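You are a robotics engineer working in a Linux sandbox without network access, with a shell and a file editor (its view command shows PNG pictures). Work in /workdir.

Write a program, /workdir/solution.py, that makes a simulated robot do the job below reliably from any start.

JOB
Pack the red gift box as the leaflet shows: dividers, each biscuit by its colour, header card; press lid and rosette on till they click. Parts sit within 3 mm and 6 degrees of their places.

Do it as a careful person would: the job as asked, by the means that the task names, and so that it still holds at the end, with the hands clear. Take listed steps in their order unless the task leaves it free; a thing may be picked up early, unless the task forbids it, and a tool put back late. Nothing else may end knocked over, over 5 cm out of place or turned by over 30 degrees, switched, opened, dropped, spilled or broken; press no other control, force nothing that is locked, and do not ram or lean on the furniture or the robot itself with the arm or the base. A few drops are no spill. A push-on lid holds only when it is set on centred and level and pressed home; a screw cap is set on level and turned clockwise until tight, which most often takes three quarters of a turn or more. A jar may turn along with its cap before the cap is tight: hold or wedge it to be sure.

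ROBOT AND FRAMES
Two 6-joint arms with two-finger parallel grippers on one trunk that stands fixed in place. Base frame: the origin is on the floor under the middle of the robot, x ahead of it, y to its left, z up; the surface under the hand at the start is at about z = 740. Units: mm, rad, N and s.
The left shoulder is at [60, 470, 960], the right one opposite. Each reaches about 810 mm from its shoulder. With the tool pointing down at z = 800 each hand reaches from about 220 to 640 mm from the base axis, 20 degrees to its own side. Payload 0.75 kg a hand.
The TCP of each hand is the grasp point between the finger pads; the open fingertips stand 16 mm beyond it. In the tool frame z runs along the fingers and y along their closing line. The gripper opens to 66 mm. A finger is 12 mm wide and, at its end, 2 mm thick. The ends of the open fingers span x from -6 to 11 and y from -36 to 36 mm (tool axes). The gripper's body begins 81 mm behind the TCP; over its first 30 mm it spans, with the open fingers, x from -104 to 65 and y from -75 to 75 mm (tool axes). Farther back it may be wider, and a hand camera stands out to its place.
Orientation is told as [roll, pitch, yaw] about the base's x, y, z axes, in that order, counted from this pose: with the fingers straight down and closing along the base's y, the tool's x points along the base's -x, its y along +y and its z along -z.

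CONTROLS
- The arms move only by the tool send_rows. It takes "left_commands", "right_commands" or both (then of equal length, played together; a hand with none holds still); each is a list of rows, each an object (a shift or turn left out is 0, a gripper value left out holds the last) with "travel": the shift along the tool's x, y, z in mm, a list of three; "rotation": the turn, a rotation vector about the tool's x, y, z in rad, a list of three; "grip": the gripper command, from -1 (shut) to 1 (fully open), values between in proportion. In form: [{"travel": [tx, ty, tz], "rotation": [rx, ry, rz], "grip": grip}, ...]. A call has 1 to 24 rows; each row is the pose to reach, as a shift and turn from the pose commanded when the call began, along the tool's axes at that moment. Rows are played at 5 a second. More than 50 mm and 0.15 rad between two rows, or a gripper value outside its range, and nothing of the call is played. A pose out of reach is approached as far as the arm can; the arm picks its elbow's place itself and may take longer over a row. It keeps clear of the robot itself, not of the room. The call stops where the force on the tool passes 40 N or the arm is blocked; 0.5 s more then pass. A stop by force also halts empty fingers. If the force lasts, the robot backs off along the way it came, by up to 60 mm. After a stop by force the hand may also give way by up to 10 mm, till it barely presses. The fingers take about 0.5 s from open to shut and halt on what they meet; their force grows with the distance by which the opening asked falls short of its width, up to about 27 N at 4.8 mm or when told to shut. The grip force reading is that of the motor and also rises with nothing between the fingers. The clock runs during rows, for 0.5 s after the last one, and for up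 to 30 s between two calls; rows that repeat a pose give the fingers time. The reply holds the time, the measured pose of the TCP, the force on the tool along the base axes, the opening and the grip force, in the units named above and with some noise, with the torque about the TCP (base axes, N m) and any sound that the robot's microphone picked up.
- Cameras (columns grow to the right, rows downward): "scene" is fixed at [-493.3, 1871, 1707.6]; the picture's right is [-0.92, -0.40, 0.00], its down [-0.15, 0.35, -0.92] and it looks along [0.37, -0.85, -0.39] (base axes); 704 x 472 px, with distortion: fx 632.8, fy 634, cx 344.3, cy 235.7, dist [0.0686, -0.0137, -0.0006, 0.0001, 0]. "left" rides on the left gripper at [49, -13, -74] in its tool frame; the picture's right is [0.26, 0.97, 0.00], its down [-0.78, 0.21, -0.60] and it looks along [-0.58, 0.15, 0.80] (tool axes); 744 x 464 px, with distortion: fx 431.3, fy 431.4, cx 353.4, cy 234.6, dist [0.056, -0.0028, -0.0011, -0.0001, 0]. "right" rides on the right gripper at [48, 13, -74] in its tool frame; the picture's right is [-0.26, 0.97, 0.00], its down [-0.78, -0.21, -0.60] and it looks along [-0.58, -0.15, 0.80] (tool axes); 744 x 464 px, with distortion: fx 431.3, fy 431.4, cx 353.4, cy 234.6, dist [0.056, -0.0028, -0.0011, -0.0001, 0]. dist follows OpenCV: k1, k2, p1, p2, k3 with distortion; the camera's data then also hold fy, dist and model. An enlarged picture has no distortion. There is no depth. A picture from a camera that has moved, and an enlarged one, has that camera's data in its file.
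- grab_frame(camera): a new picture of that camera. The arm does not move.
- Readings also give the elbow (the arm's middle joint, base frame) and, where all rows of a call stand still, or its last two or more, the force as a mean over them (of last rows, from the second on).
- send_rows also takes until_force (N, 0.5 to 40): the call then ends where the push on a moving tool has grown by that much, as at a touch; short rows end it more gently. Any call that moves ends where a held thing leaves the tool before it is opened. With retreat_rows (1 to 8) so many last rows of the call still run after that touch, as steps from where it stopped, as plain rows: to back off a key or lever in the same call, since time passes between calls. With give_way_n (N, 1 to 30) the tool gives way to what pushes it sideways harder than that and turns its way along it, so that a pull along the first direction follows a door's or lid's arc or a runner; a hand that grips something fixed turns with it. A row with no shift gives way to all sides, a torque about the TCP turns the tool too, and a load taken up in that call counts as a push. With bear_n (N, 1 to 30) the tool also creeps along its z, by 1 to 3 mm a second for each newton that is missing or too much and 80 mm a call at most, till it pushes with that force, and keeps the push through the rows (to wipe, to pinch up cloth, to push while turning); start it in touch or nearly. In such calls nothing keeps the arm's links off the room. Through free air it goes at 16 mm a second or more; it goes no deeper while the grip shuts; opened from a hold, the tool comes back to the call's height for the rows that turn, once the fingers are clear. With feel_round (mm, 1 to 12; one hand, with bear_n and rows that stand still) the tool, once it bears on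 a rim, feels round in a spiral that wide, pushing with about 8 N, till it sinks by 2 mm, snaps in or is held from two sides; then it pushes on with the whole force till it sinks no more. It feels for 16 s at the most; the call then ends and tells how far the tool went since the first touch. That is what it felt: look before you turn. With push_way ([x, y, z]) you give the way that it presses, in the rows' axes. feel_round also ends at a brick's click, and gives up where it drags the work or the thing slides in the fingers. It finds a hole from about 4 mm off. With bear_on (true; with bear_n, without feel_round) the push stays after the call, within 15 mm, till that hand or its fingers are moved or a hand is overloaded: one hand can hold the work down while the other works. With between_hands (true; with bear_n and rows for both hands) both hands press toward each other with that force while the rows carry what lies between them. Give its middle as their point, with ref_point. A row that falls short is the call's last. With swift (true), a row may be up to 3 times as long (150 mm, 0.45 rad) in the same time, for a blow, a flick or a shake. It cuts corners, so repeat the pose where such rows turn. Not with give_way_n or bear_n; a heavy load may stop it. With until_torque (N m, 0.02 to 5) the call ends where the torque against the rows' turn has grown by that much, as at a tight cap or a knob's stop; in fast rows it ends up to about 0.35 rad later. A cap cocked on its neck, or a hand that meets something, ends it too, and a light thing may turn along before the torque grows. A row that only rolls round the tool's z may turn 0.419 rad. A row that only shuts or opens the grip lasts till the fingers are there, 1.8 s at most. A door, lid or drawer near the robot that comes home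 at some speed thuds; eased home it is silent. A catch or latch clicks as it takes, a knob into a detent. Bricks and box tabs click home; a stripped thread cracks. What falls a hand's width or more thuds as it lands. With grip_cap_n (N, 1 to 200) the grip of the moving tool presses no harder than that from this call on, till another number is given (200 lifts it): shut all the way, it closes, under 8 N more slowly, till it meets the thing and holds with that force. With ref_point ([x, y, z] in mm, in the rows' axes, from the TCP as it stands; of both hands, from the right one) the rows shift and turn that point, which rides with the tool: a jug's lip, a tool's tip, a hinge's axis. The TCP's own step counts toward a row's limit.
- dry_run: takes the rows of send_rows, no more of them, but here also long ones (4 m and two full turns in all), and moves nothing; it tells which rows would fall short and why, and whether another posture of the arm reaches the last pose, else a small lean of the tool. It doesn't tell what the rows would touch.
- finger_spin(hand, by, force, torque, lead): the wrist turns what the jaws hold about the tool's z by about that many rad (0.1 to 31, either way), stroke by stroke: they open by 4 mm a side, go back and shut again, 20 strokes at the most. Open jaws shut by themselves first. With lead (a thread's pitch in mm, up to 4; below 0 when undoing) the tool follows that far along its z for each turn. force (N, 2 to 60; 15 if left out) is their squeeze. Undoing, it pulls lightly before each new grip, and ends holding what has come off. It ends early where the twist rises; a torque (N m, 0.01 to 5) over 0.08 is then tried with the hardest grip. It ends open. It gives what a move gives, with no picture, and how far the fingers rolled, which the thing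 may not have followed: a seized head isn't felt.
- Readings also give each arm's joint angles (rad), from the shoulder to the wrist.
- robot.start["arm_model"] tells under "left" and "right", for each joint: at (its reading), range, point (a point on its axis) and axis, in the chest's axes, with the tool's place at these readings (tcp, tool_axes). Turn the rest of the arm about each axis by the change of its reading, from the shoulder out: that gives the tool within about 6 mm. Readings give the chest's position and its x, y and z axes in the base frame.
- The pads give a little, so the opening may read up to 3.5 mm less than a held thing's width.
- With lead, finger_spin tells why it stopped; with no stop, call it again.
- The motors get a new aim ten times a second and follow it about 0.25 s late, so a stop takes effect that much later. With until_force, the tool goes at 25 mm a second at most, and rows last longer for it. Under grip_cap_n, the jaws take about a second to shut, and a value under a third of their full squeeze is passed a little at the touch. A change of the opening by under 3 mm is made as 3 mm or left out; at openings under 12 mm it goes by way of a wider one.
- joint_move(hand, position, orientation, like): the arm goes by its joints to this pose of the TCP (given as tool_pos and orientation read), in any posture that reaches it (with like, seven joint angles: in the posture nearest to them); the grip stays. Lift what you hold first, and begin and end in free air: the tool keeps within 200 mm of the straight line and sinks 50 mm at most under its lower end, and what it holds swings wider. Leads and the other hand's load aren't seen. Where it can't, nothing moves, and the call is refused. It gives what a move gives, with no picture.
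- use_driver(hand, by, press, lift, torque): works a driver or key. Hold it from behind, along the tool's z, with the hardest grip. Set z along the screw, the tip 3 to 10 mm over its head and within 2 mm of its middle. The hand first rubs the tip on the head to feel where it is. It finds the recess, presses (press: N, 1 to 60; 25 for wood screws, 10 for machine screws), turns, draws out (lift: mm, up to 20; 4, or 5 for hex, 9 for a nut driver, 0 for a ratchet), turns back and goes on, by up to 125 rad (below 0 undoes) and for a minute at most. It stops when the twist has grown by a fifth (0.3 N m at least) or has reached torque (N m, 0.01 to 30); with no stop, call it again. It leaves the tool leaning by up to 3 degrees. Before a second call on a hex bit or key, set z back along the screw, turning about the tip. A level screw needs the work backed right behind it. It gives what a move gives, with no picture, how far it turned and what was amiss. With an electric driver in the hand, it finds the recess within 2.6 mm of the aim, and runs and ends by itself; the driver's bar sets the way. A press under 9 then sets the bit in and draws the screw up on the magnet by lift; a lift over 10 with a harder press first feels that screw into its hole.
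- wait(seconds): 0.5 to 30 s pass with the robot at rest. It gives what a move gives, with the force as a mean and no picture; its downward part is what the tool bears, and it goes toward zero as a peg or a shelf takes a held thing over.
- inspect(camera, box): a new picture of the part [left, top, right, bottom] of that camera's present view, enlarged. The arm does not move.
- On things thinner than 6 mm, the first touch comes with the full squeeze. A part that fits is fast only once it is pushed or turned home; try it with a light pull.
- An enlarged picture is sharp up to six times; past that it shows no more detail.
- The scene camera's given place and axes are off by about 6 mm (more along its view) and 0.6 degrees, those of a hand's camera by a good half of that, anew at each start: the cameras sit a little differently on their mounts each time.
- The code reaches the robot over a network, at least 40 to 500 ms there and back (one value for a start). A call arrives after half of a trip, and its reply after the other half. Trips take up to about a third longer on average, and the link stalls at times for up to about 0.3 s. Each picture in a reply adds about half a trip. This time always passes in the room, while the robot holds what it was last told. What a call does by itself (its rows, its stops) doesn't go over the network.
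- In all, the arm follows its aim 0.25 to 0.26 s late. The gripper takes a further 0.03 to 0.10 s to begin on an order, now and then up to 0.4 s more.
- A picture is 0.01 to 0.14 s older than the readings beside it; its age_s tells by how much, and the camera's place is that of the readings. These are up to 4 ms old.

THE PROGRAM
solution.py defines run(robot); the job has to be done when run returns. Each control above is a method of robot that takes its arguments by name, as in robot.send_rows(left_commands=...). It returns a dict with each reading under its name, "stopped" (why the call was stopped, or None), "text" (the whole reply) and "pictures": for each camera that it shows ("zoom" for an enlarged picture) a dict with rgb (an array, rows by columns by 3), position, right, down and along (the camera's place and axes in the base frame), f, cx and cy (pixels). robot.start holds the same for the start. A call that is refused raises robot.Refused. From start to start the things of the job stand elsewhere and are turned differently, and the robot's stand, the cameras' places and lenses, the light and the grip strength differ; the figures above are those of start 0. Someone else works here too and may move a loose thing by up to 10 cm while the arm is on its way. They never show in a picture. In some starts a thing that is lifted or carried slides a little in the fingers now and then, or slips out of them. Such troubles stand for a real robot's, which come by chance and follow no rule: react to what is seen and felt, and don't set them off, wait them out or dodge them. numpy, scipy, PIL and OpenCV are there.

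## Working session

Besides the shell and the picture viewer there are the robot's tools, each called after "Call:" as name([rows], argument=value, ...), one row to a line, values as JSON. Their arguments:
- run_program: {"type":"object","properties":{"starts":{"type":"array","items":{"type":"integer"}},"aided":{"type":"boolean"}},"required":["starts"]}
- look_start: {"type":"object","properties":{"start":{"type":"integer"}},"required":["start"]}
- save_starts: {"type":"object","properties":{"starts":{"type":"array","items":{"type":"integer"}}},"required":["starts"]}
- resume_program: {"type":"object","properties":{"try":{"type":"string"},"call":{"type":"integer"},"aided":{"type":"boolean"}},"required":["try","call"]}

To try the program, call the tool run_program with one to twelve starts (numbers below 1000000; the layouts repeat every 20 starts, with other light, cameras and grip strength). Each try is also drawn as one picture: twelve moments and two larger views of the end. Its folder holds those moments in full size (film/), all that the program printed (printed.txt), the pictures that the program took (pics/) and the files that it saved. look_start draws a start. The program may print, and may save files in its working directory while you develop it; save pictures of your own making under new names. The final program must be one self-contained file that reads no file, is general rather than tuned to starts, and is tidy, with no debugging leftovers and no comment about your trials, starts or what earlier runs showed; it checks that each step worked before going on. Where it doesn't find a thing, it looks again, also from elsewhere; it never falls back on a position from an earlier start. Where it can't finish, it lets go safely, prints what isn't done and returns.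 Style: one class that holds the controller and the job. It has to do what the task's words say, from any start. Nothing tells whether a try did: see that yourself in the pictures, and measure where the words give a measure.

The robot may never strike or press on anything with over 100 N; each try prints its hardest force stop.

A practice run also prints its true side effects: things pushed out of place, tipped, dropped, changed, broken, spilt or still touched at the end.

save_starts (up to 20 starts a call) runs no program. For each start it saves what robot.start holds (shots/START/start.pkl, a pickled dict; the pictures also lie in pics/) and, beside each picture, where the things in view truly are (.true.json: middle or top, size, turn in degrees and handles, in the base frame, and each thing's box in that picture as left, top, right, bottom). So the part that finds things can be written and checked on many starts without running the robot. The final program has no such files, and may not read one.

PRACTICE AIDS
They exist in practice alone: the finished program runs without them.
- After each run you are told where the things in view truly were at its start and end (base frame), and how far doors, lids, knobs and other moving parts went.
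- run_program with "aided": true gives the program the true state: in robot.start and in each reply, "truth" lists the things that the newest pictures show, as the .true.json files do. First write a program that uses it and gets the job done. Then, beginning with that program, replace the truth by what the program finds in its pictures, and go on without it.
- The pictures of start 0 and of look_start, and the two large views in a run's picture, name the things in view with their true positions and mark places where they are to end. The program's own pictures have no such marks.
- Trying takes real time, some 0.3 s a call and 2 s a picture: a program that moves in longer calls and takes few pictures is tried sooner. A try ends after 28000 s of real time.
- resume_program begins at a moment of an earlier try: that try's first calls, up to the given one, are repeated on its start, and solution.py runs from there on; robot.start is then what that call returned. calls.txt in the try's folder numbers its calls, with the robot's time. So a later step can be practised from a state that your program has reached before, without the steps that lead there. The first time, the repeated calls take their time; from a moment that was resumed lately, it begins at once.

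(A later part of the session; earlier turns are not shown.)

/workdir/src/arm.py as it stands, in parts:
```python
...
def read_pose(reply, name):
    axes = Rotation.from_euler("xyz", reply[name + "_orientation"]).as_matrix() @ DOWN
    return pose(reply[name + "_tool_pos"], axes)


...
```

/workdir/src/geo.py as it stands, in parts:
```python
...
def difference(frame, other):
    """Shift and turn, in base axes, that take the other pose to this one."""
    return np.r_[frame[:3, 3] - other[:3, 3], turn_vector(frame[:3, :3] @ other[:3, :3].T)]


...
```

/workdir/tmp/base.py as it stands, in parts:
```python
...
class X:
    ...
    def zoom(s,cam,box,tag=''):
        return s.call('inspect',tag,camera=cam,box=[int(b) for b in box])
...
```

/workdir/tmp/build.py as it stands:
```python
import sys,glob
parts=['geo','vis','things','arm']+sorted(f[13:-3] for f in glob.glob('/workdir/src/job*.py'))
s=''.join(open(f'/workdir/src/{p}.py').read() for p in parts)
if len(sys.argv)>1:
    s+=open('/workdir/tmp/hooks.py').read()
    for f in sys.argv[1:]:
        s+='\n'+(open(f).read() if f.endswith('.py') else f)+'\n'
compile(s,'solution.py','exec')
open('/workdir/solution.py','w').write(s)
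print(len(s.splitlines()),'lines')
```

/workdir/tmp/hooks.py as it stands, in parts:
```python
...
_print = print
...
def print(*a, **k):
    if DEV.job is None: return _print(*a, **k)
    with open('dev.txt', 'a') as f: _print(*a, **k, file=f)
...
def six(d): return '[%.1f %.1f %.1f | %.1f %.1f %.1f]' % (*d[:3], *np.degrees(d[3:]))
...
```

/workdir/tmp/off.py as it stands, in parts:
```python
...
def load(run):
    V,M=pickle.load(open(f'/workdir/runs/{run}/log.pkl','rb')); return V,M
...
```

Call:
run_program(starts=[2006,2007], aided=true)

```text
start 2006: the program ran to its end; ended at 1736 s after 854 calls; force stops 0; side effects: none; picture: runs/056_start2006/film.png
truly, at the start (base frame, mm): long divider middle [464.0, -300.0, 762.0], turned -90.0 degrees; long divider middle [496.0, -300.0, 762.0], turned -90.0 degrees; short divider middle [368.0, -300.0, 762.0], turned -90.0 degrees; short divider middle [400.0, -300.0, 762.0], turned -90.0 degrees; short divider middle [432.0, -300.0, 762.0], turned -90.0 degrees; iced biscuit middle [472.0, 256.0, 752.0], turned -147.0 degrees; iced biscuit middle [386.0, 135.0, 752.0], turned -52.0 degrees; iced biscuit middle [394.0, 200.0, 752.0], turned -35.0 degrees; iced biscuit middle [416.0, 335.0, 752.0], turned 27.0 degrees; iced biscuit middle [463.0, 191.0, 752.0], turned 18.0 degrees; iced biscuit middle [482.0, 321.0, 752.0], turned 155.0 degrees; iced biscuit middle [406.0, 266.0, 752.0], turned -54.0 degrees; iced biscuit middle [526.0, 180.0, 752.0], turned -101.0 degrees; iced biscuit middle [538.0, 244.0, 752.0], turned 119.0 degrees; iced biscuit middle [448.0, 122.0, 752.0], turned -121.0 degrees; iced biscuit middle [515.0, 112.0, 752.0], turned -129.0 degrees
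truly, at the end (base frame, mm): long divider middle [516.0, -57.0, 758.0], turned -90.0 degrees; long divider middle [564.0, -57.0, 758.0], turned -90.0 degrees; short divider middle [540.0, -57.0, 758.0], turned 180.0 degrees; short divider middle [540.0, -105.0, 758.0], turned 180.0 degrees; short divider middle [540.0, -9.0, 758.0], turned 0.0 degrees; iced biscuit middle [494.0, 15.0, 752.0], turned -163.0 degrees; iced biscuit middle [589.0, -127.0, 752.0], turned -66.0 degrees; iced biscuit middle [492.0, -79.0, 752.0], turned -64.0 degrees; iced biscuit middle [493.0, -128.0, 752.0], turned -33.0 degrees; iced biscuit middle [542.0, 16.0, 752.0], turned 2.0 degrees; iced biscuit middle [590.0, 17.0, 752.0], turned -129.0 degrees; iced biscuit middle [541.0, -81.0, 752.0], turned -24.0 degrees; iced biscuit middle [542.0, -128.0, 752.0], turned -131.0 degrees; iced biscuit middle [541.0, -32.0, 752.0], turned 166.0 degrees; iced biscuit middle [590.0, -32.0, 752.0], turned -106.0 degrees; iced biscuit middle [590.0, -80.0, 752.0], turned -114.0 degrees

start 2007: the program ran to its end; ended at 1516 s after 758 calls; force stops 0; side effects: none; picture: runs/056_start2007/film.png
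truly, at the start (base frame, mm): long divider middle [414.0, -250.0, 762.0], turned -90.0 degrees; long divider middle [446.0, -250.0, 762.0], turned -90.0 degrees; short divider middle [318.0, -250.0, 762.0], turned -90.0 degrees; short divider middle [350.0, -250.0, 762.0], turned -90.0 degrees; short divider middle [382.0, -250.0, 762.0], turned -90.0 degrees; iced biscuit middle [501.0, 345.0, 752.0], turned -136.0 degrees; iced biscuit middle [440.0, 210.0, 752.0], turned -41.0 degrees; iced biscuit middle [436.0, 276.0, 752.0], turned -24.0 degrees; iced biscuit middle [431.0, 412.0, 752.0], turned 38.0 degrees; iced biscuit middle [506.0, 280.0, 752.0], turned 29.0 degrees; iced biscuit middle [498.0, 411.0, 752.0], turned 166.0 degrees; iced biscuit middle [435.0, 342.0, 752.0], turned -43.0 degrees; iced biscuit middle [569.0, 281.0, 752.0], turned -89.0 degrees; iced biscuit middle [569.0, 346.0, 752.0], turned 130.0 degrees; iced biscuit middle [504.0, 210.0, 752.0], turned -110.0 degrees; iced biscuit middle [572.0, 213.0, 752.0], turned -118.0 degrees
truly, at the end (base frame, mm): long divider middle [466.0, -6.0, 758.0], turned -90.0 degrees; short divider middle [490.0, 42.0, 758.0], turned 180.0 degrees; short divider middle [490.0, -54.0, 758.0], turned 180.0 degrees; short divider middle [490.0, -6.0, 758.0], turned 180.0 degrees; iced biscuit middle [443.0, 65.0, 752.0], turned -165.0 degrees; iced biscuit middle [443.0, 17.0, 752.0], turned -55.0 degrees; iced biscuit middle [442.0, -29.0, 752.0], turned -38.0 degrees; iced biscuit middle [538.0, 18.0, 752.0], turned -97.0 degrees; iced biscuit middle [490.0, 66.0, 752.0], turned 15.0 degrees; iced biscuit middle [490.0, 17.0, 752.0], turned 143.0 degrees; iced biscuit middle [491.0, -30.0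, 752.0], turned 33.0 degrees; iced biscuit middle [539.0, -31.0, 752.0], turned -120.0 degrees; iced biscuit middle [538.0, 66.0, 752.0], turned 101.0 degrees; iced biscuit middle [442.0, -77.0, 752.0], turned -124.0 degrees; iced biscuit middle [490.0, -78.0, 752.0], turned -148.0 degrees; iced biscuit middle [540.0, -77.0, 752.0], turned -120.0 degrees
```

```bash
cd /workdir && cat > tmp/drift.py <<'E'
import sys,glob,pickle,numpy as np
def row(T):
    L=[t['centre'] for t in T if 'long' in t['name'] and abs(t['centre'][2]-758)<1.5]; S=[t['centre'] for t in T if 'short' in t['name'] and abs(t['centre'][2]-758)<1.5]
    if len(L)<2 or len(S)<3: return None
    c=np.array([np.mean([l[0] for l in L]),np.mean([s[1] for s in S])])
    B=np.array([t['centre'][:2] for t in T if 'biscuit' in t['name'] and np.all(np.abs(t['centre'][:2]-c)<(70,95)) and abs(t['centre'][2]-752)<1.5]).reshape(-1,2)-c
    E=B-np.column_stack([np.round(B[:,0]/48)*48,np.round((B[:,1]-24)/48)*48+24])
    return c,len(E),(E.mean(0) if len(E) else np.zeros(2)),np.hypot(*E.T).max(initial=0)
if __name__=='__main__':
  for pat in sys.argv[1:]:
    for d in sorted(glob.glob('runs/%s*'%pat)):
        V,M=pickle.load(open(d+'/log.pkl','rb')); print('##',d); last=None
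        marks=sorted((c,n) for n,(c,_) in M.items())
        for v in V:
            r=row(v['truth'] or [])
            if r is None or r[1]<8: continue
            s='box %.1f %.1f n%d mean %.1f %.1f max %.1f'%(*r[0],r[1],*r[2],r[3])
            if last is None or np.abs(r[0]-last[0]).max()>0.45 or np.abs(r[2]-last[2]).max()>0.3: print(v['n'],v['call'],v['who'],[n for c,n in marks if c<=v['call']][-1],s); last=r
E
python tmp/drift.py 056; grep -n "PICK card" -A150 runs/056_start2006/dev.txt | cut -c1-170 | grep -v "settle\|  fit" | head -130
```

```text
## runs/056_start2006
173 577 watch step12 box 541.0 -57.0 n8 mean -0.1 0.2 max 2.0
221 763 watch step16 box 541.0 -56.3 n11 mean 0.4 -0.0 max 1.3
230 800 watch step17 box 543.0 -55.3 n11 mean -0.4 0.2 max 1.3
232 807 watch step17 box 542.0 -55.0 n11 mean 0.4 0.1 max 1.4
239 829 watch step18 box 541.0 -56.3 n11 mean 0.2 -0.1 max 1.7
241 833 watch step18 box 541.0 -56.3 n11 mean 0.5 0.2 max 1.7
243 838 watch step18 box 541.5 -56.3 n11 mean -0.0 0.2 max 1.4
246 851 watch step18 box 540.0 -57.0 n11 mean 1.5 1.1 max 2.8
## runs/056_start2007
161 477 watch step11 box 491.0 -5.0 n8 mean 0.5 0.4 max 2.0
207 666 watch step16 box 491.0 -4.3 n11 mean -0.1 -0.1 max 1.7
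216 701 watch step17 box 491.0 -3.3 n11 mean 0.2 0.1 max 1.3
218 708 watch step17 box 490.5 -4.0 n11 mean -0.0 0.1 max 1.1
225 733 watch step18 box 490.5 -5.7 n11 mean -0.0 -0.1 max 1.4
469:PICK card None right cost 8.0 at [369.97 -56.2 ]  to [75.27  0.   36.76] offset -22.0 tilt 0.30 call 740 view 215
470-   sight True v215 146/146 rest 200/340 s12 101% in box [-159.2 2.2 43.6 | -0.0 0.7 -0.1] 
471-   slide True [0.2 -0.5 -0.7 | -0.2 -0.2 -0.0] [-1. -1. -2.] gap 15.7 call 746
473-   slide True [0.1 -0.5 -1.6 | -0.3 -0.1 0.1] [ 3.  2. -1.] gap 15.7 call 747
475-   slide True [-0.4 -1.2 -2.7 | -0.0 0.0 -0.1] [-1. -0. -2.] gap 1.1 call 750
476-   WAY (0.36, -1)
477-   sight True v217 198/212 rest 199/259 s6 90% in box [72.5 -2.5 87.1 | 8.5 -20.7 1.6] in hand [-1.3 -0.0 -2.2 | 0.0 -0.0 -0.1]
478-   slide True [0.0 0.5 1.7 | 0.0 0.2 0.1] [-14.  -8.  -1.] gap 1.1 call 755
480-   sight True v219 177/151 rest 151/200 s7 105% in box [74.0 -1.8 63.3 | 8.4 -20.4 1.5] in hand [-0.7 0.0 -1.7 | 0.0 0.1 -0.0]
482-   slide True [-0.6 -0.0 1.1 | 0.2 -0.1 0.2] [12.  6. -0.] gap 1.1 call 760
484-   nudge [ 0.55 -4.77 -0.  ] [74.3 -5.8 53.2 | 8.6 -20.1 0.8] [ 5.  5. -2.]
485-   slide True [0.4 1.4 3.8 | 0.2 -0.5 0.1] [-3. -2.  2.] gap 1.1 call 762
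486-   sight True v221 120/98 rest 120/157 s2 120% in box [75.5 -0.1 47.2 | 0.3 -21.2 -0.3] in hand [-0.9 0.1 -1.2 | 0.1 0.1 -0.0]
487-   SINKS 6.5 True height 10.8
488-   slide True [0.7 -0.3 -0.5 | -0.2 0.0 -0.2] [-14.  -9.  -1.] gap 16.2 call 766
490-   slide True [-1.1 -0.6 -9.2 | -0.3 0.6 0.1] [-3. -2. -2.] gap 16.2 call 767
491-   sight True v223 142/138 rest 125/163 s5 102% in box [88.6 0.7 39.3 | -0.3 3.4 0.1] 
492-   LEFT card True [1.0 0.7 0.3 | -0.3 3.4 0.1] 
493-== mark step17 call 770 t 1584 view 225 cpu 282
494-PICK lid None right cost 2.0 at [ 635.22 -331.45]  to [ 0.   0.  37.5] offset 0.0 tilt 0.45 call 770 view 225
495-   sight True v225 106/107 rest 0/0 s5 100% in box [96.0 -273.9 8.4 | -0.1 -0.1 -22.0] 
496-   slide True [-2.0 1.0 -1.0 | 0.0 0.1 0.2] [ 0. -0.  0.] gap 33.9 call 774
498-   slide True [-1.2 0.3 -0.5 | 0.2 0.1 0.0] [1. 2. 0.] gap 33.9 call 776
500-   slide True [-0.5 1.0 -4.0 | 0.1 0.1 0.3] [12.  3. -3.] gap 16.8 call 782
501-   slide True [-1.6 -0.3 -2.4 | -0.3 0.3 0.1] [ 4.  4. -1.] gap 16.8 call 787
502-   sight True v226 150/217 rest 214/327 s6 57% in box [-0.7 -0.7 54.4 | -0.1 0.7 0.2] in hand [0.2 0.0 0.1 | -0.2 0.4 -0.0]
503-   slide True [1.1 -0.7 1.8 | 0.2 0.0 -0.1] [-2. -2.  0.] gap 16.8 call 790
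505-   sight True v228 152/224 rest 228/332 s4 63% in box [0.3 -0.7 50.8 | 0.0 0.2 -0.0] in hand [0.2 -0.1 0.1 | -0.2 0.4 0.0]
507-   slide True [1.9 1.6 4.6 | 0.4 -0.5 -0.0] [-2.  0.  3.] gap 16.8 call 799
508-   sight True v230 151/199 rest 182/284 s5 57% in box [0.8 0.5 38.3 | 0.1 0.2 0.0] in hand [0.3 -0.0 0.2 | -0.4 1.0 0.1]
509-   SINKS -4 True height 0.8
510-   call 802 send_rows stopped: None | right joints allow a turn about the tool's z of: [2.618, -3.316] heard: snap
511-   PRESS 1 [-11. -10.  16.]
512-   sight True v232 170/226 rest 216/315 s5 65% in box [0.0 0.1 37.2 | 0.2 0.1 0.2] 
513-   LEFT lid True [0.0 0.1 -0.3 | 0.2 0.1 0.2] 
514-== mark step18 call 808 t 1650 view 234 cpu 285
515-PICK rosette None right cost 3.7 at [ 387.72 -446.2 ]  to [ 0.  0. 53.] offset 0.0 tilt 0.45 call 808 view 234
516-   sight True v234 48/48 rest 0/0 s0 103% in box [-153.2 -388.5 13.0 | 0.1 -0.0 -105.1] 
517-   slide True [-0.5 0.5 -1.2 | 0.3 -0.0 -0.0] [ 0.  1. -1.] gap 59.6 call 813
519-   slide True [-1.1 -0.4 -1.5 | -0.1 0.2 -0.0] [-2. -1. -2.] gap 59.6 call 814
521-   slide True [-0.3 0.9 -0.8 | 0.4 0.2 0.2] [ 6.  2. -1.] gap 42.8 call 817
522-   slide True [0.4 1.2 1.4 | 0.2 -0.1 -0.0] [5. 6. 0.] gap 42.8 call 821
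523-   sight True v235 102/123 rest 225/590 s13 83% in box [0.2 0.1 76.9 | 2.3 -3.0 45.2] in hand [1.4 0.2 1.1 | -0.8 -3.1 0.1]
524-   slide True [0.2 -0.2 0.2 | -0.2 -0.0 -0.1] [-4. -2. -1.] gap 42.8 call 824
526-   sight True v237 84/111 rest 175/515 s4 71% in box [0.5 -0.2 71.2 | 0.1 0.1 45.0] in hand [1.3 0.1 1.3 | -1.0 -3.3 0.1]
529-   slide True [-1.0 -0.9 -2.7 | -0.1 0.2 0.1] [ 5.  6. -0.] gap 42.8 call 828
530-   sight True v239 87/106 rest 195/477 s10 77% in box [0.6 1.0 58.3 | 0.7 -1.5 45.1] in hand [1.4 0.1 1.4 | -1.2 -4.9 0.1]
531-   SINKS 8 True height 6.0
532-   slide True [1.4 1.7 2.2 | 0.1 -0.3 0.2] [5. 5. 2.] gap 42.8 call 832
533-   sight True v241 78/91 rest 188/466 s5 81% in box [0.5 0.9 54.2 | 0.1 -0.3 45.3] in hand [1.6 0.1 1.3 | -1.3 -5.1 0.2]
534-   SINKS -1 True height 1.3
535-   slide True [-0.8 -1.2 -4.5 | -0.3 0.2 0.0] [ 6.  4. -0.] gap 55.7 call 836
536-   sight True v243 82/115 rest 236/581 s4 68% in box [0.2 0.8 54.6 | 0.9 -1.3 45.0] 
537-   LEFT rosette True [0.2 0.8 1.6 | 1.3 -0.8 -0.0] 
539-   slide True [0.3 -0.0 0.4 | 0.0 0.0 0.1] [-6. -6.  0.] gap 0.0 call 843
541-   call 847 send_rows stopped: None | right joints allow a turn about the tool's z of: [2.793, -3.316] heard: snap
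542-   PRESS 4 [-7. -7. 36.]
543-   sight True v246 56/72 rest 205/423 s6 72% in box [0.1 0.2 52.9 | 1.3 0.1 45.0] 
544-   LEFT rosette True [0.1 0.2 -0.1 | 1.1 0.6 -0.0] 
545-== mark step19 call 852 t 1725 view 248 cpu 290
546-The box is packed.
547-calls 854 views 248 cpu 290
```

```bash
cd /workdir && cat > tmp/drift2.py <<'E'
import sys,glob,pickle,re,numpy as np
exec(open('tmp/drift.py').read().split("if __name__")[0])
for pat in sys.argv[1:]:
    for d in sorted(glob.glob('runs/%s*'%pat)):
        try: V,M=pickle.load(open(d+'/log.pkl','rb'))
        except: continue
        if 'step19' not in M: continue
        txt=open(d+'/dev.txt').read()
        R=[(v['call'],row(v['truth'] or [])) for v in V]; R=[(c,r) for c,r in R if r and r[1]>=10]
        def at(c0):
            x=[r for c,r in R if c<=c0]; return x[-1] if x else None
        snaps=[int(x) for x in re.findall(r'call (\d+) .*heard: snap',txt)]
        pts=[at(M['step17'][0]) if 'step17' in M else None,at(M['step18'][0]) if 'step18' in M else None,at(snaps[-1]-1),at(10**9)]
        s=d[5:]+' '
        for a,b in zip(pts,pts[1:]):
            s+=' | box %4.1f %4.1f bis %4.1f %4.1f'%(*(b[0]-a[0]),*(b[2]-a[2])) if a and b else ' | %27s'%'-'
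        print(s,'max %.1f'%pts[-1][3],' '.join(re.findall(r'PRESS (\d \[.*?\])',txt)),re.findall(r'PICK rosette None (\w+)',txt)[-1])
E
python tmp/drift2.py 043 047 049 054 056
```

```text
043_start38  | box  2.0  2.3 bis -0.1  0.0 | box -1.0 -0.7 bis -0.3 -0.2 | box  0.0  0.0 bis  0.1  0.0 max 1.7 2 [-12. -11.   2.] 1 [-7. -7. 16.] right
043_start42  | box -1.0 -1.7 bis  0.5 -0.4 | box  0.0  0.7 bis  0.3 -0.1 | box -0.5  1.0 bis -0.2  0.1 max 2.1 2 [-18. -23.  21.] 1 [ 3. -4. 18.] left
043_start45  | box  2.0  1.7 bis  0.2  0.2 | box -0.5  0.0 bis  0.1  0.0 | box  0.0  0.0 bis -0.1 -0.6 max 1.4 1 [-5. -6. 17.] 1 [ 1.  1. 17.] right
043_start47  | box -1.0  1.0 bis  0.4 -0.1 | box  1.0 -1.7 bis -0.5 -0.2 | box -1.0  0.7 bis  0.4 -0.2 max 1.9 1 [-10. -11.  16.] 1 [-15.  17.  17.] right
043_start49  | box  0.0  0.7 bis -0.2 -0.3 | box  2.0  1.3 bis  0.1 -0.2 | box -1.5 -1.7 bis  0.2  0.2 max 2.2 1 [-8. -8. 17.] 1 [ 0. -0. 18.] right
043_start52  | box  2.0 -0.3 bis -0.4  0.9 | box  0.0  2.0 bis  0.1 -0.6 | box  1.0  0.3 bis -0.7  0.2 max 2.4 2 [-10.  -6.  23.] 1 [-2. -1. 17.] right
043_start54  | box  0.0  0.0 bis  0.4 -0.4 | box  1.0 -1.3 bis  0.2  0.2 | box  1.0  1.0 bis -0.5 -0.1 max 1.5 2 [-9. -9. 21.] 1 [ 5.  4. 17.] right
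043_start66  | box  1.5  1.0 bis -0.2 -0.2 | box -3.5 -2.7 bis  0.8  0.7 | box  2.0  1.7 bis -0.9 -0.6 max 1.9 1 [-15. -13.  17.] 1 [ 1.  0. 16.] right
047_start1000  | box  1.0  0.0 bis -0.6  0.0 | box  0.0  1.0 bis  0.1 -0.5 | box -0.5 -0.7 bis  0.2  0.4 max 2.8 2 [-11. -11.  22.] 1 [ 1.  3. 16.] right
047_start1008  | box  2.0  2.0 bis -0.1 -0.1 | box  1.0 -0.7 bis -0.2 -0.2 | box -2.0 -1.3 bis  0.4  0.1 max 2.8 2 [-12. -14.  -0.] 2 [-2. -2. 24.] right
047_start1021  | box  2.0  0.7 bis  0.4 -0.4 | box  0.0  1.0 bis -0.1  0.4 | box  0.0  0.3 bis -0.3  0.0 max 1.3 2 [-9. -9. 22.] 4 [-8. -8. 33.] right
047_start1022  | box -0.5  0.0 bis  0.0 -0.8 | box  0.0  1.0 bis -0.6  0.4 | box  0.5 -1.0 bis  0.3  0.4 max 2.0 1 [-6. -8. 16.] 1 [ 4. -2. 19.] left
047_start1046  | box  0.0  1.0 bis -0.2  0.0 | box  0.5  0.0 bis -0.2 -0.6 | box -1.5 -2.0 bis  0.1  1.3 max 2.0 1 [-19. -18.  16.] 4 [ 7.  5. 28.] right
049_start43  | box  1.0 -0.3 bis -0.4  0.5 | box  1.0  1.0 bis  0.4  0.0 | box  0.0  0.3 bis  0.1 -0.3 max 1.7 1 [-8. -6. 16.] 1 [ 3.  4. 18.] right
049_start48  | box  1.5  0.0 bis -0.0  0.0 | box -0.5  0.0 bis  0.0  0.0 | box  1.0  1.7 bis  0.0 -0.4 max 2.0 2 [-17. -20.  21.] 1 [ -9. -11.  16.] right
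049_start50  | box  0.0 -0.3 bis  0.4  0.6 | box  0.0  1.0 bis -0.9 -0.5 | box  0.0  0.0 bis  0.5  0.5 max 2.2 1 [-6. -5. 17.] 1 [ 1.  2. 19.] right
049_start51  | box  1.0 -1.0 bis -0.5 -0.1 | box  0.0  0.0 bis  0.0 -0.1 | box  0.0  1.0 bis -0.1 -0.5 max 1.9 1 [ -8. -10.  17.] 1 [ 3.  2. 18.] right
049_start53  | box  2.0  2.0 bis -0.3  0.4 | box -0.5  0.0 bis  0.5  0.0 | box  0.5 -0.7 bis -0.4  0.2 max 1.7 1 [ -9. -10.  16.] 1 [ 3. -2. 18.] right
049_start55  | box  2.0  1.0 bis -0.5  0.5 | box  0.0 -1.0 bis -0.1 -0.3 | box  0.0  1.0 bis  0.2 -0.3 max 1.4 1 [-14. -16.  17.] 1 [ 0. -1. 17.] right
049_start56  | box -1.0 -0.3 bis  0.7 -0.1 | box  0.0 -0.7 bis -0.2  0.7 | box  1.0  1.0 bis -0.4 -0.2 max 1.4  right
049_start58  | box -1.0 -1.0 bis  0.0  0.0 | box -1.0 -1.7 bis -0.4 -0.2 | box  1.0  1.3 bis  0.2 -0.2 max 2.2 1 [-15. -12.  18.] 1 [-1. -0. 17.] right
049_start59  | box  2.0  1.0 bis  0.1  0.3 | box -2.0 -1.0 bis  0.0 -0.7 | box -0.5 -1.0 bis -0.0  0.6 max 1.7 2 [-4. -3. -2.] 1 [-6. -8. 16.] right
054_start60  | box  3.0  2.7 bis -0.8 -0.0 | box  0.0 -1.0 bis -0.1 -0.1 | box  0.0  0.3 bis  0.4  0.0 max 2.0 1 [ -8. -10.  16.] 1 [ 2.  3. 18.] right
054_start61  | box  1.5 -0.3 bis  0.4  0.2 | box -0.5  0.7 bis -0.0 -0.0 | box  0.0  0.0 bis -0.4 -0.3 max 2.2 2 [-12. -10.  23.] 1 [ 4.  3. 16.] right
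054_start62  | box  1.0 -0.7 bis -0.5  0.4 | box  0.0  1.3 bis  0.1 -0.2 | box -0.5 -0.3 bis  0.2  0.2 max 1.5 2 [-12. -17.  21.] 1 [-1.  1. 20.] left
054_start63  | box  3.0  2.0 bis -0.9 -0.2 | box  0.0 -0.7 bis  0.1  0.1 | box -0.5 -0.3 bis  0.1  0.2 max 1.8 1 [-10. -10.  15.] 1 [-2. -1. 16.] right
054_start64  | box  2.0  1.3 bis -0.3  0.1 | box  0.0 -1.0 bis -0.5  0.1 | box  1.0  1.3 bis -0.2  0.1 max 1.9 1 [ -9. -11.  15.] 1 [-3. -4. 18.] right
054_start65  | box  3.0  2.3 bis -0.6  0.3 | box  0.0  0.0 bis  0.0 -0.3 | box  0.0  0.0 bis -0.2 -0.4 max 2.1 1 [-3. -3. 16.] 1 [ 3.  3. 18.] right
054_start67  | box  0.0 -0.3 bis -0.1  0.2 | box  1.0 -1.3 bis -0.5  0.2 | box  0.0 -1.0 bis  0.5  0.2 max 1.7 1 [-13. -16.  17.] 1 [-5.  7. 17.] right
054_start68  | box  3.0  1.0 bis -0.9  0.5 | box -1.0 -1.0 bis  0.4 -0.3 | box  0.5  1.0 bis -0.0 -0.5 max 2.1 2 [ -9. -11.   1.] 1 [ 2.  3. 17.] right
054_start69  | box  1.0 -0.7 bis  0.0  0.2 | box  0.0  1.0 bis  0.0 -0.2 | box -0.5 -0.7 bis -0.2  0.1 max 2.2 1 [-13. -15.  17.] 1 [-5. -4. 17.] right
054_start70  | box  0.5  0.7 bis -0.2 -0.2 | box  0.5  0.3 bis  0.0  0.2 | box  1.5  1.7 bis -0.5 -0.7 max 2.4 1 [-4. -4. 16.] 4 [-5. -4. 34.] right
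054_start71  | box  1.0  1.0 bis  0.5 -0.2 | box -1.0 -1.0 bis  0.3  0.1 | box  1.0  0.7 bis -0.6 -0.1 max 2.2 2 [-5. -5. 22.] 1 [ 5.  4. 19.] right
054_start72  | box  3.0  2.7 bis -0.2 -0.0 | box -1.5 -1.0 bis -0.2  0.1 | box  0.0  0.7 bis  0.5 -0.4 max 1.2 1 [-10.  -6.  17.] 1 [-1. -2. 16.] right
056_start2006  | box  1.0  1.3 bis  0.0  0.1 | box -0.5 -1.3 bis -0.4  0.2 | box -1.5 -0.7 bis  1.5  0.8 max 2.8 1 [-11. -10.  16.] 4 [-7. -7. 36.] right
056_start2007  | box -0.5  0.3 bis  0.0  0.2 | box  0.0 -2.0 bis  0.0 -0.3 | box  0.0  0.0 bis -0.1  0.0 max 1.1 1 [-10. -11.  15.] 1 [-10.  12.  17.] right
```

```bash
cd /workdir && tail -150 runs/055_start2007/calls.txt | awk '{printf "%s:%s:%s ", $1,$2,substr($4,1,4)}'; echo; ls runs/055_start2007/pics | grep png | tail -48 | tr '\n' ' '; python - <<'E'
import glob,cv2,numpy as np
P=sorted(glob.glob('/workdir/runs/055_start2007/pics/*png'))[-42:]
ims=[]
for p in P:
    im=cv2.resize(cv2.imread(p)[::-1,::-1],(320,200)); cv2.putText(im,p.split('/')[-1][:3],(4,18),0,0.6,(0,255,255),2); ims.append(im)
cv2.imwrite('/workdir/tmp/a.jpg',np.vstack([np.hstack(ims[i:i+6]) for i in range(0,42,6)]),[1,88])
E
```

```text
718:1441.8:send 719:1443.3:send 720:1444.5:send 721:1447.0:send 722:1452.3:send 723:1458.7:send 724:1460.4:send 725:1464.2:send 726:1466.2:send 727:1466.4:insp 728:1466.8:insp 729:1469.3:send 730:1470.8:send 731:1472.3:send 732:1472.6:insp 733:1473.0:insp 734:1474.9:send 735:1476.5:send 736:1478.0:send 737:1479.6:send 738:1485.2:send 739:1487.8:send 740:1488.0:insp 741:1488.5:insp 742:1492.1:send 743:1495.2:send 744:1496.4:send 745:1498.3:send 746:1499.3:join 747:1500.5:send 748:1500.7:insp 749:1501.1:insp 750:1507.4:send 751:1507.7:insp 752:1509.5:send 753:1511.5:send 754:1513.8:send 755:1515.3:send 756:1516.9:send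 757:1518.4:send 758:1520.0:send 759:1521.5:send 760:1523.0:send 761:1524.6:send 762:1526.3:send 763:1528.9:send 764:1534.7:send 765:1535.8:send 766:1540.0:send 767:1542.2:send 768:1542.5:insp 769:1542.9:insp 770:1546.5:send 771:1546.7:insp 772:1547.1:insp 773:1549.0:send 774:1550.5:send 775:1552.1:send 776:1553.6:send 777:1555.1:send 778:1560.7:send 779:1562.4:send 780:1562.7:insp 781:1563.1:insp 782:1565.6:send 783:1566.5:join 784:1566.8:insp 785:1567.3:insp 786:1569.3:send 787:1570.3:join 788:1571.6:send 789:1572.6:join 790:1573.9:send 791:1574.9:join 792:1580.6:send 793:1582.6:send 794:1584.8:send 795:1585.9:send 796:1588.5:send 797:1593.9:send 798:1594.1:insp 799:1595.4:send 800:1600.0:send 801:1604.7:send 802:1604.9:insp 803:1619.2:send 804:1619.5:insp 805:1620.9:send 806:1622.8:send 807:1625.0:send 808:1626.5:send 809:1628.0:send 810:1630.1:send 811:1632.7:send 812:1637.5:send 813:1639.5:send 814:1641.6:send 815:1642.8:send 816:1645.3:send 817:1650.3:send 818:1655.9:send 819:1656.8:send 820:1657.0:insp 821:1658.6:send 822:1660.6:send 823:1662.7:send 824:1664.8:send 825:1667.3:send 826:1670.9:send 827:1675.1:send 828:1677.1:send 829:1677.3:insp 830:1677.6:insp 831:1680.3:send 832:1680.5:insp 833:1680.9:insp 834:1682.9:send 835:1684.5:send 836:1686.0:send 837:1687.5:send 838:1689.1:send 839:1690.7:send 840:1696.3:send 841:1697.7:send 842:1697.9:insp 843:1698.3:insp 844:1704.3:send 845:1705.3:send 846:1705.5:insp 847:1706.0:insp 848:1707.6:send 849:1710.2:send 850:1711.3:send 851:1711.5:insp 852:1711.9:insp 853:1715.3:send 854:1715.5:insp 855:1717.1:send 856:1719.7:send 857:1722.8:send 858:1726.0:send 859:1729.1:send 860:1732.2:send 861:1734.1:send 862:1735.1:join 863:1736.5:send 864:1736.7:insp 865:1737.0:insp 866:1743.0:send 867:1747.2:send 
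736_zoom.png 740_zoom.png 743_zoom.png 747_zoom.png 748_zoom.png 757_zoom.png 758_zoom.png 761_zoom.png 762_zoom.png 767_zoom.png 768_zoom.png 773_zoom.png 774_zoom.png 777_zoom.png 789_zoom.png 790_zoom.png 794_zoom.png 795_zoom.png 802_zoom.png 803_zoom.png 810_zoom.png 811_zoom.png 814_zoom.png 831_zoom.png 832_zoom.png 834_zoom.png 835_zoom.png 843_zoom.png 844_zoom.png 847_zoom.png 848_zoom.png 862_zoom.png 866_zoom.png 868_zoom.png 884_zoom.png 894_zoom.png 895_zoom.png 897_zoom.png 898_zoom.png 907_zoom.png 908_zoom.png 911_zoom.png 912_zoom.png 916_zoom.png 917_zoom.png 919_zoom.png 929_zoom.png 930_zoom.png 
```

View /workdir/tmp/a.jpg

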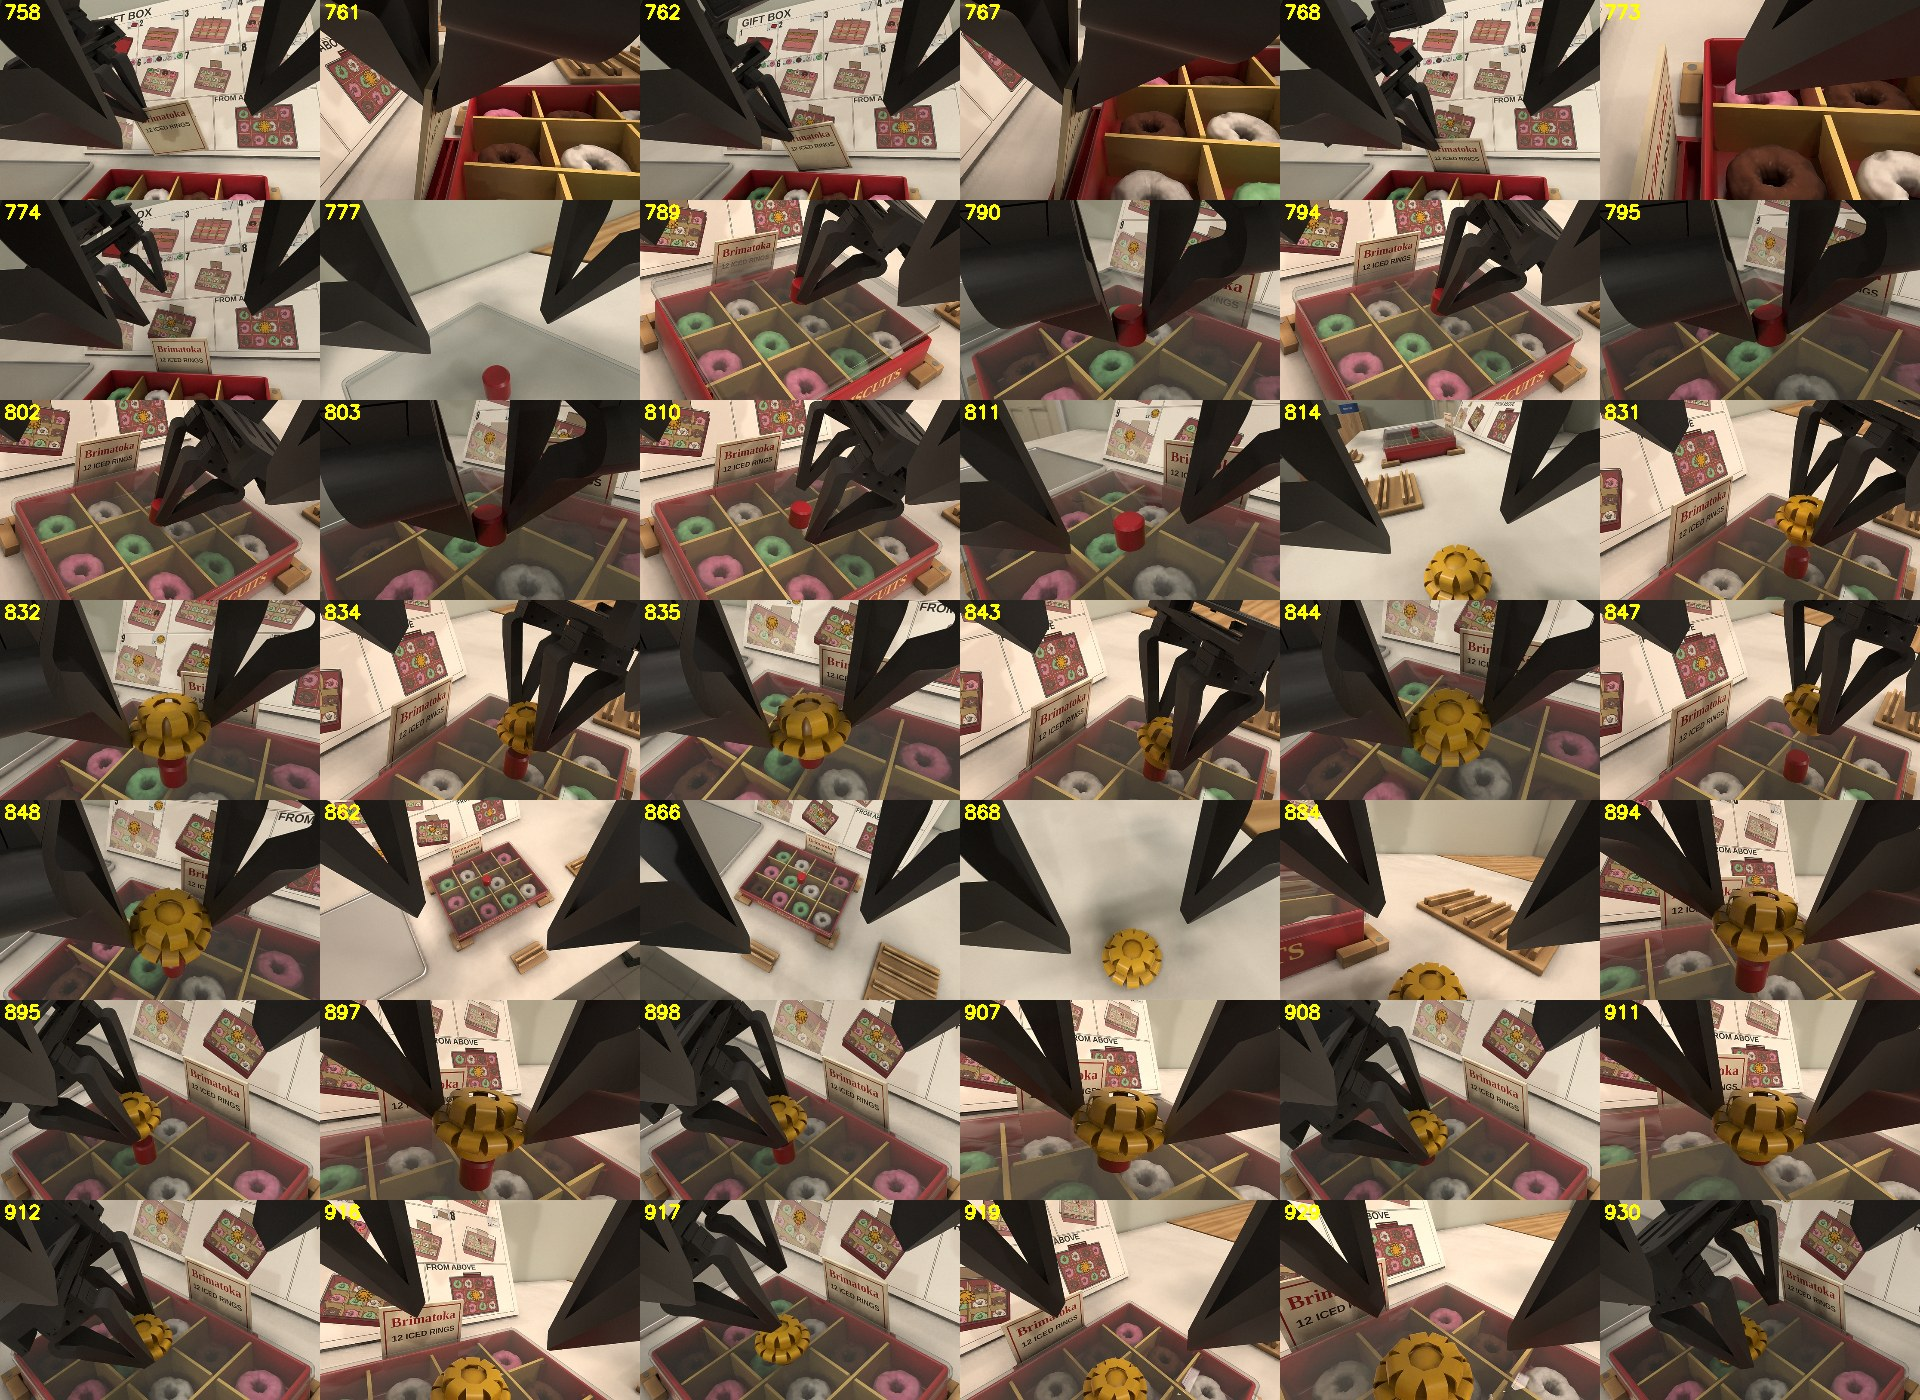

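```bash
cd /workdir && cat > tmp/exp.py <<'E'
exec(open('/workdir/tmp/drift.py').read().split("if __name__")[0])
def run(robot):
    T=read_pose(robot.start,'right'); down=(-T[2,:3]).tolist()
    def look(tag,r):
        p=robot.inspect(camera='left',box=[200,80,560,305]); a=row(p['truth']); t=read_pose(r,'right')
        _print(tag,'box %.1f %.1f n%d mean %.1f %.1f max %.1f'%(*a[0],a[1],*a[2],a[3]) if a else None,six(difference(t,T)),r['right_ft_force'],r['right_ft_torque'],r['text'].partition('heard:')[2][:30],r['stopped'])
    look('start',robot.start)
    for f in (14,20,26,30):
        r=robot.send_rows(right_commands=[{}]*12,bear_n=f,push_way=down); look(f,r)
        if 'snap' in r['text']: break
    r=robot.send_rows(right_commands=[{"travel": (rise * T[2, :3]).tolist()} for rise in np.linspace(0,53,7)[1:]]); look('up',r)
    _print(r['text'])
E
python tmp/build.py tmp/exp.py
```

```text
2272 lines
```

Call:
resume_program(try="056_start2006", call=843, aided=true)

```text
start 2006: the program ran to its end; ended at 1723 s after 11 calls; force stops 2, the hardest at 40 N; side effects: none; picture: runs/057_start2006/film.png
truly, at the start (base frame, mm): long divider middle [464.0, -300.0, 762.0], turned -90.0 degrees; long divider middle [496.0, -300.0, 762.0], turned -90.0 degrees; short divider middle [368.0, -300.0, 762.0], turned -90.0 degrees; short divider middle [400.0, -300.0, 762.0], turned -90.0 degrees; short divider middle [432.0, -300.0, 762.0], turned -90.0 degrees; iced biscuit middle [472.0, 256.0, 752.0], turned -147.0 degrees; iced biscuit middle [386.0, 135.0, 752.0], turned -52.0 degrees; iced biscuit middle [394.0, 200.0, 752.0], turned -35.0 degrees; iced biscuit middle [416.0, 335.0, 752.0], turned 27.0 degrees; iced biscuit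 middle [463.0, 191.0, 752.0], turned 18.0 degrees; iced biscuit middle [482.0, 321.0, 752.0], turned 155.0 degrees; iced biscuit middle [406.0, 266.0, 752.0], turned -54.0 degrees; iced biscuit middle [526.0, 180.0, 752.0], turned -101.0 degrees; iced biscuit middle [538.0, 244.0, 752.0], turned 119.0 degrees; iced biscuit middle [448.0, 122.0, 752.0], turned -121.0 degrees; iced biscuit middle [515.0, 112.0, 752.0], turned -129.0 degrees
truly, at the end (base frame, mm): long divider middle [516.0, -57.0, 758.0], turned -90.0 degrees; long divider middle [565.0, -57.0, 758.0], turned -90.0 degrees; short divider middle [540.0, -57.0, 758.0], turned -180.0 degrees; short divider middle [541.0, -105.0, 758.0], turned -180.0 degrees; short divider middle [540.0, -9.0, 758.0], turned 0.0 degrees; iced biscuit middle [493.0, 14.0, 752.0], turned -162.0 degrees; iced biscuit middle [588.0, -128.0, 752.0], turned -66.0 degrees; iced biscuit middle [492.0, -81.0, 752.0], turned -64.0 degrees; iced biscuit middle [492.0, -129.0, 752.0], turned -33.0 degrees; iced biscuit middle [541.0, 15.0, 752.0], turned 2.0 degrees; iced biscuit middle [589.0, 17.0, 752.0], turned -129.0 degrees; iced biscuit middle [540.0, -81.0, 752.0], turned -24.0 degrees; iced biscuit middle [540.0, -129.0, 752.0], turned -131.0 degrees; iced biscuit middle [540.0, -33.0, 752.0], turned 164.0 degrees; iced biscuit middle [589.0, -33.0, 752.0], turned -106.0 degrees; iced biscuit middle [590.0, -80.0, 752.0], turned -114.0 degrees
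start box 541.5 -56.3 n11 mean -0.0 0.2 max 1.4 [0.0 0.0 0.0 | 0.0 0.0 0.0] [-5.6, -4.8, -0.8] [-0.11, 0.02, -0.03]  None
14 box 543.0 -55.0 n11 mean 0.2 0.4 max 2.0 [7.8 7.0 -4.2 | 2.2 -2.6 0.2] [2.3, 2.3, 15.9] [-0.28, 0.4, 0.01]  None
20 box 543.0 -54.3 n11 mean 0.4 -0.0 max 1.7 [10.6 9.4 -4.8 | 2.9 -3.6 0.2] [-9.6, -8.0, 22.0] [-0.33, 0.46, 0.0]  None
26 box 543.5 -54.3 n11 mean -0.0 -0.0 max 1.4 [15.1 13.0 -4.6 | 3.9 -4.7 0.2] [1.3, 0.4, 3.8] [-0.04, -0.09, 0.02]  stopped in row 11 (right hand): the force on the tool passed its limit at 40 N (the readings are from after the stop); the commanded pose is now the measured one
30 box 541.5 -55.3 n11 mean -0.0 -0.0 max 1.4 [31.2 25.0 -32.4 | 5.9 -7.7 0.3] [-17.1, -14.7, 21.1] [-0.4, 0.45, 0.03]  None
up box 540.5 -57.0 n11 mean 0.0 0.3 max 2.1 [28.7 20.6 -28.0 | 5.6 -7.4 0.4] [-2.2, -3.1, 1.4] [-0.26, 0.12, -0.02]  stopped in row 6 (right hand): the force on the tool passed its limit at 40 N (the readings are from after the stop); the commanded pose is now the measured one
t: 1723.0
left_tool_pos: [507.1, 73.5, 921.7]
left_orientation: [0.098, -0.7, -1.426]
left_ft_force: [-1.4, 0.8, 0.3]
left_ft_torque: [0.0, 0.03, -0.02]
left_finger_gap: 65.8
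left_finger_force: 0.1
left_joint angles: [0.588, 0.569, 0.0, 1.367, 0.656, 0.74, -1.194]
left_elbow: [236.1, 353.0, 1181.0]
right_tool_pos: [568.9, -35.2, 803.3]
right_orientation: [0.044, -0.467, 0.515]
right_ft_force: [-2.2, -3.1, 1.4]
right_ft_torque: [-0.26, 0.12, -0.02]
right_finger_gap: 0.0
right_finger_force: 0.1
right_joint angles: [0.721, 1.047, 0.0, 0.782, -0.066, 0.846, 0.229]
right_elbow: [277.0, -279.1, 1058.0]
right joints allow a turn about the tool's z of: [2.793, -3.142]
chest position: [-0.0, -0.2, 960.0]
chest axes: [[1.0, -0.0001, 0.0], [0.0001, 1.0, 0.0], [0.0, 0.0, 1.0]]
stops so far: 2, the hardest at 40 N
stopped in row 6 (right hand): the force on the tool passed its limit at 40 N (the readings are from after the stop); the commanded pose is now the measured one
```

```bash
cd /workdir && python - <<'E'
import glob,cv2,numpy as np
P=sorted(glob.glob('/workdir/runs/057_start2006/pics/*zoom.png'))[-6:]
ims=[]
for p in P:
    im=cv2.resize(cv2.imread(p)[::-1,::-1],(600,374)); cv2.putText(im,p.split('/')[-1][:3],(4,18),0,0.6,(0,255,255),2); ims.append(im)
cv2.imwrite('/workdir/tmp/a.jpg',np.vstack([np.hstack(ims[i:i+3]) for i in range(0,6,3)]),[1,88])
E
grep -n "stiff\|K=" -r tmp/*.py | head
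```

```text
(no output)
```

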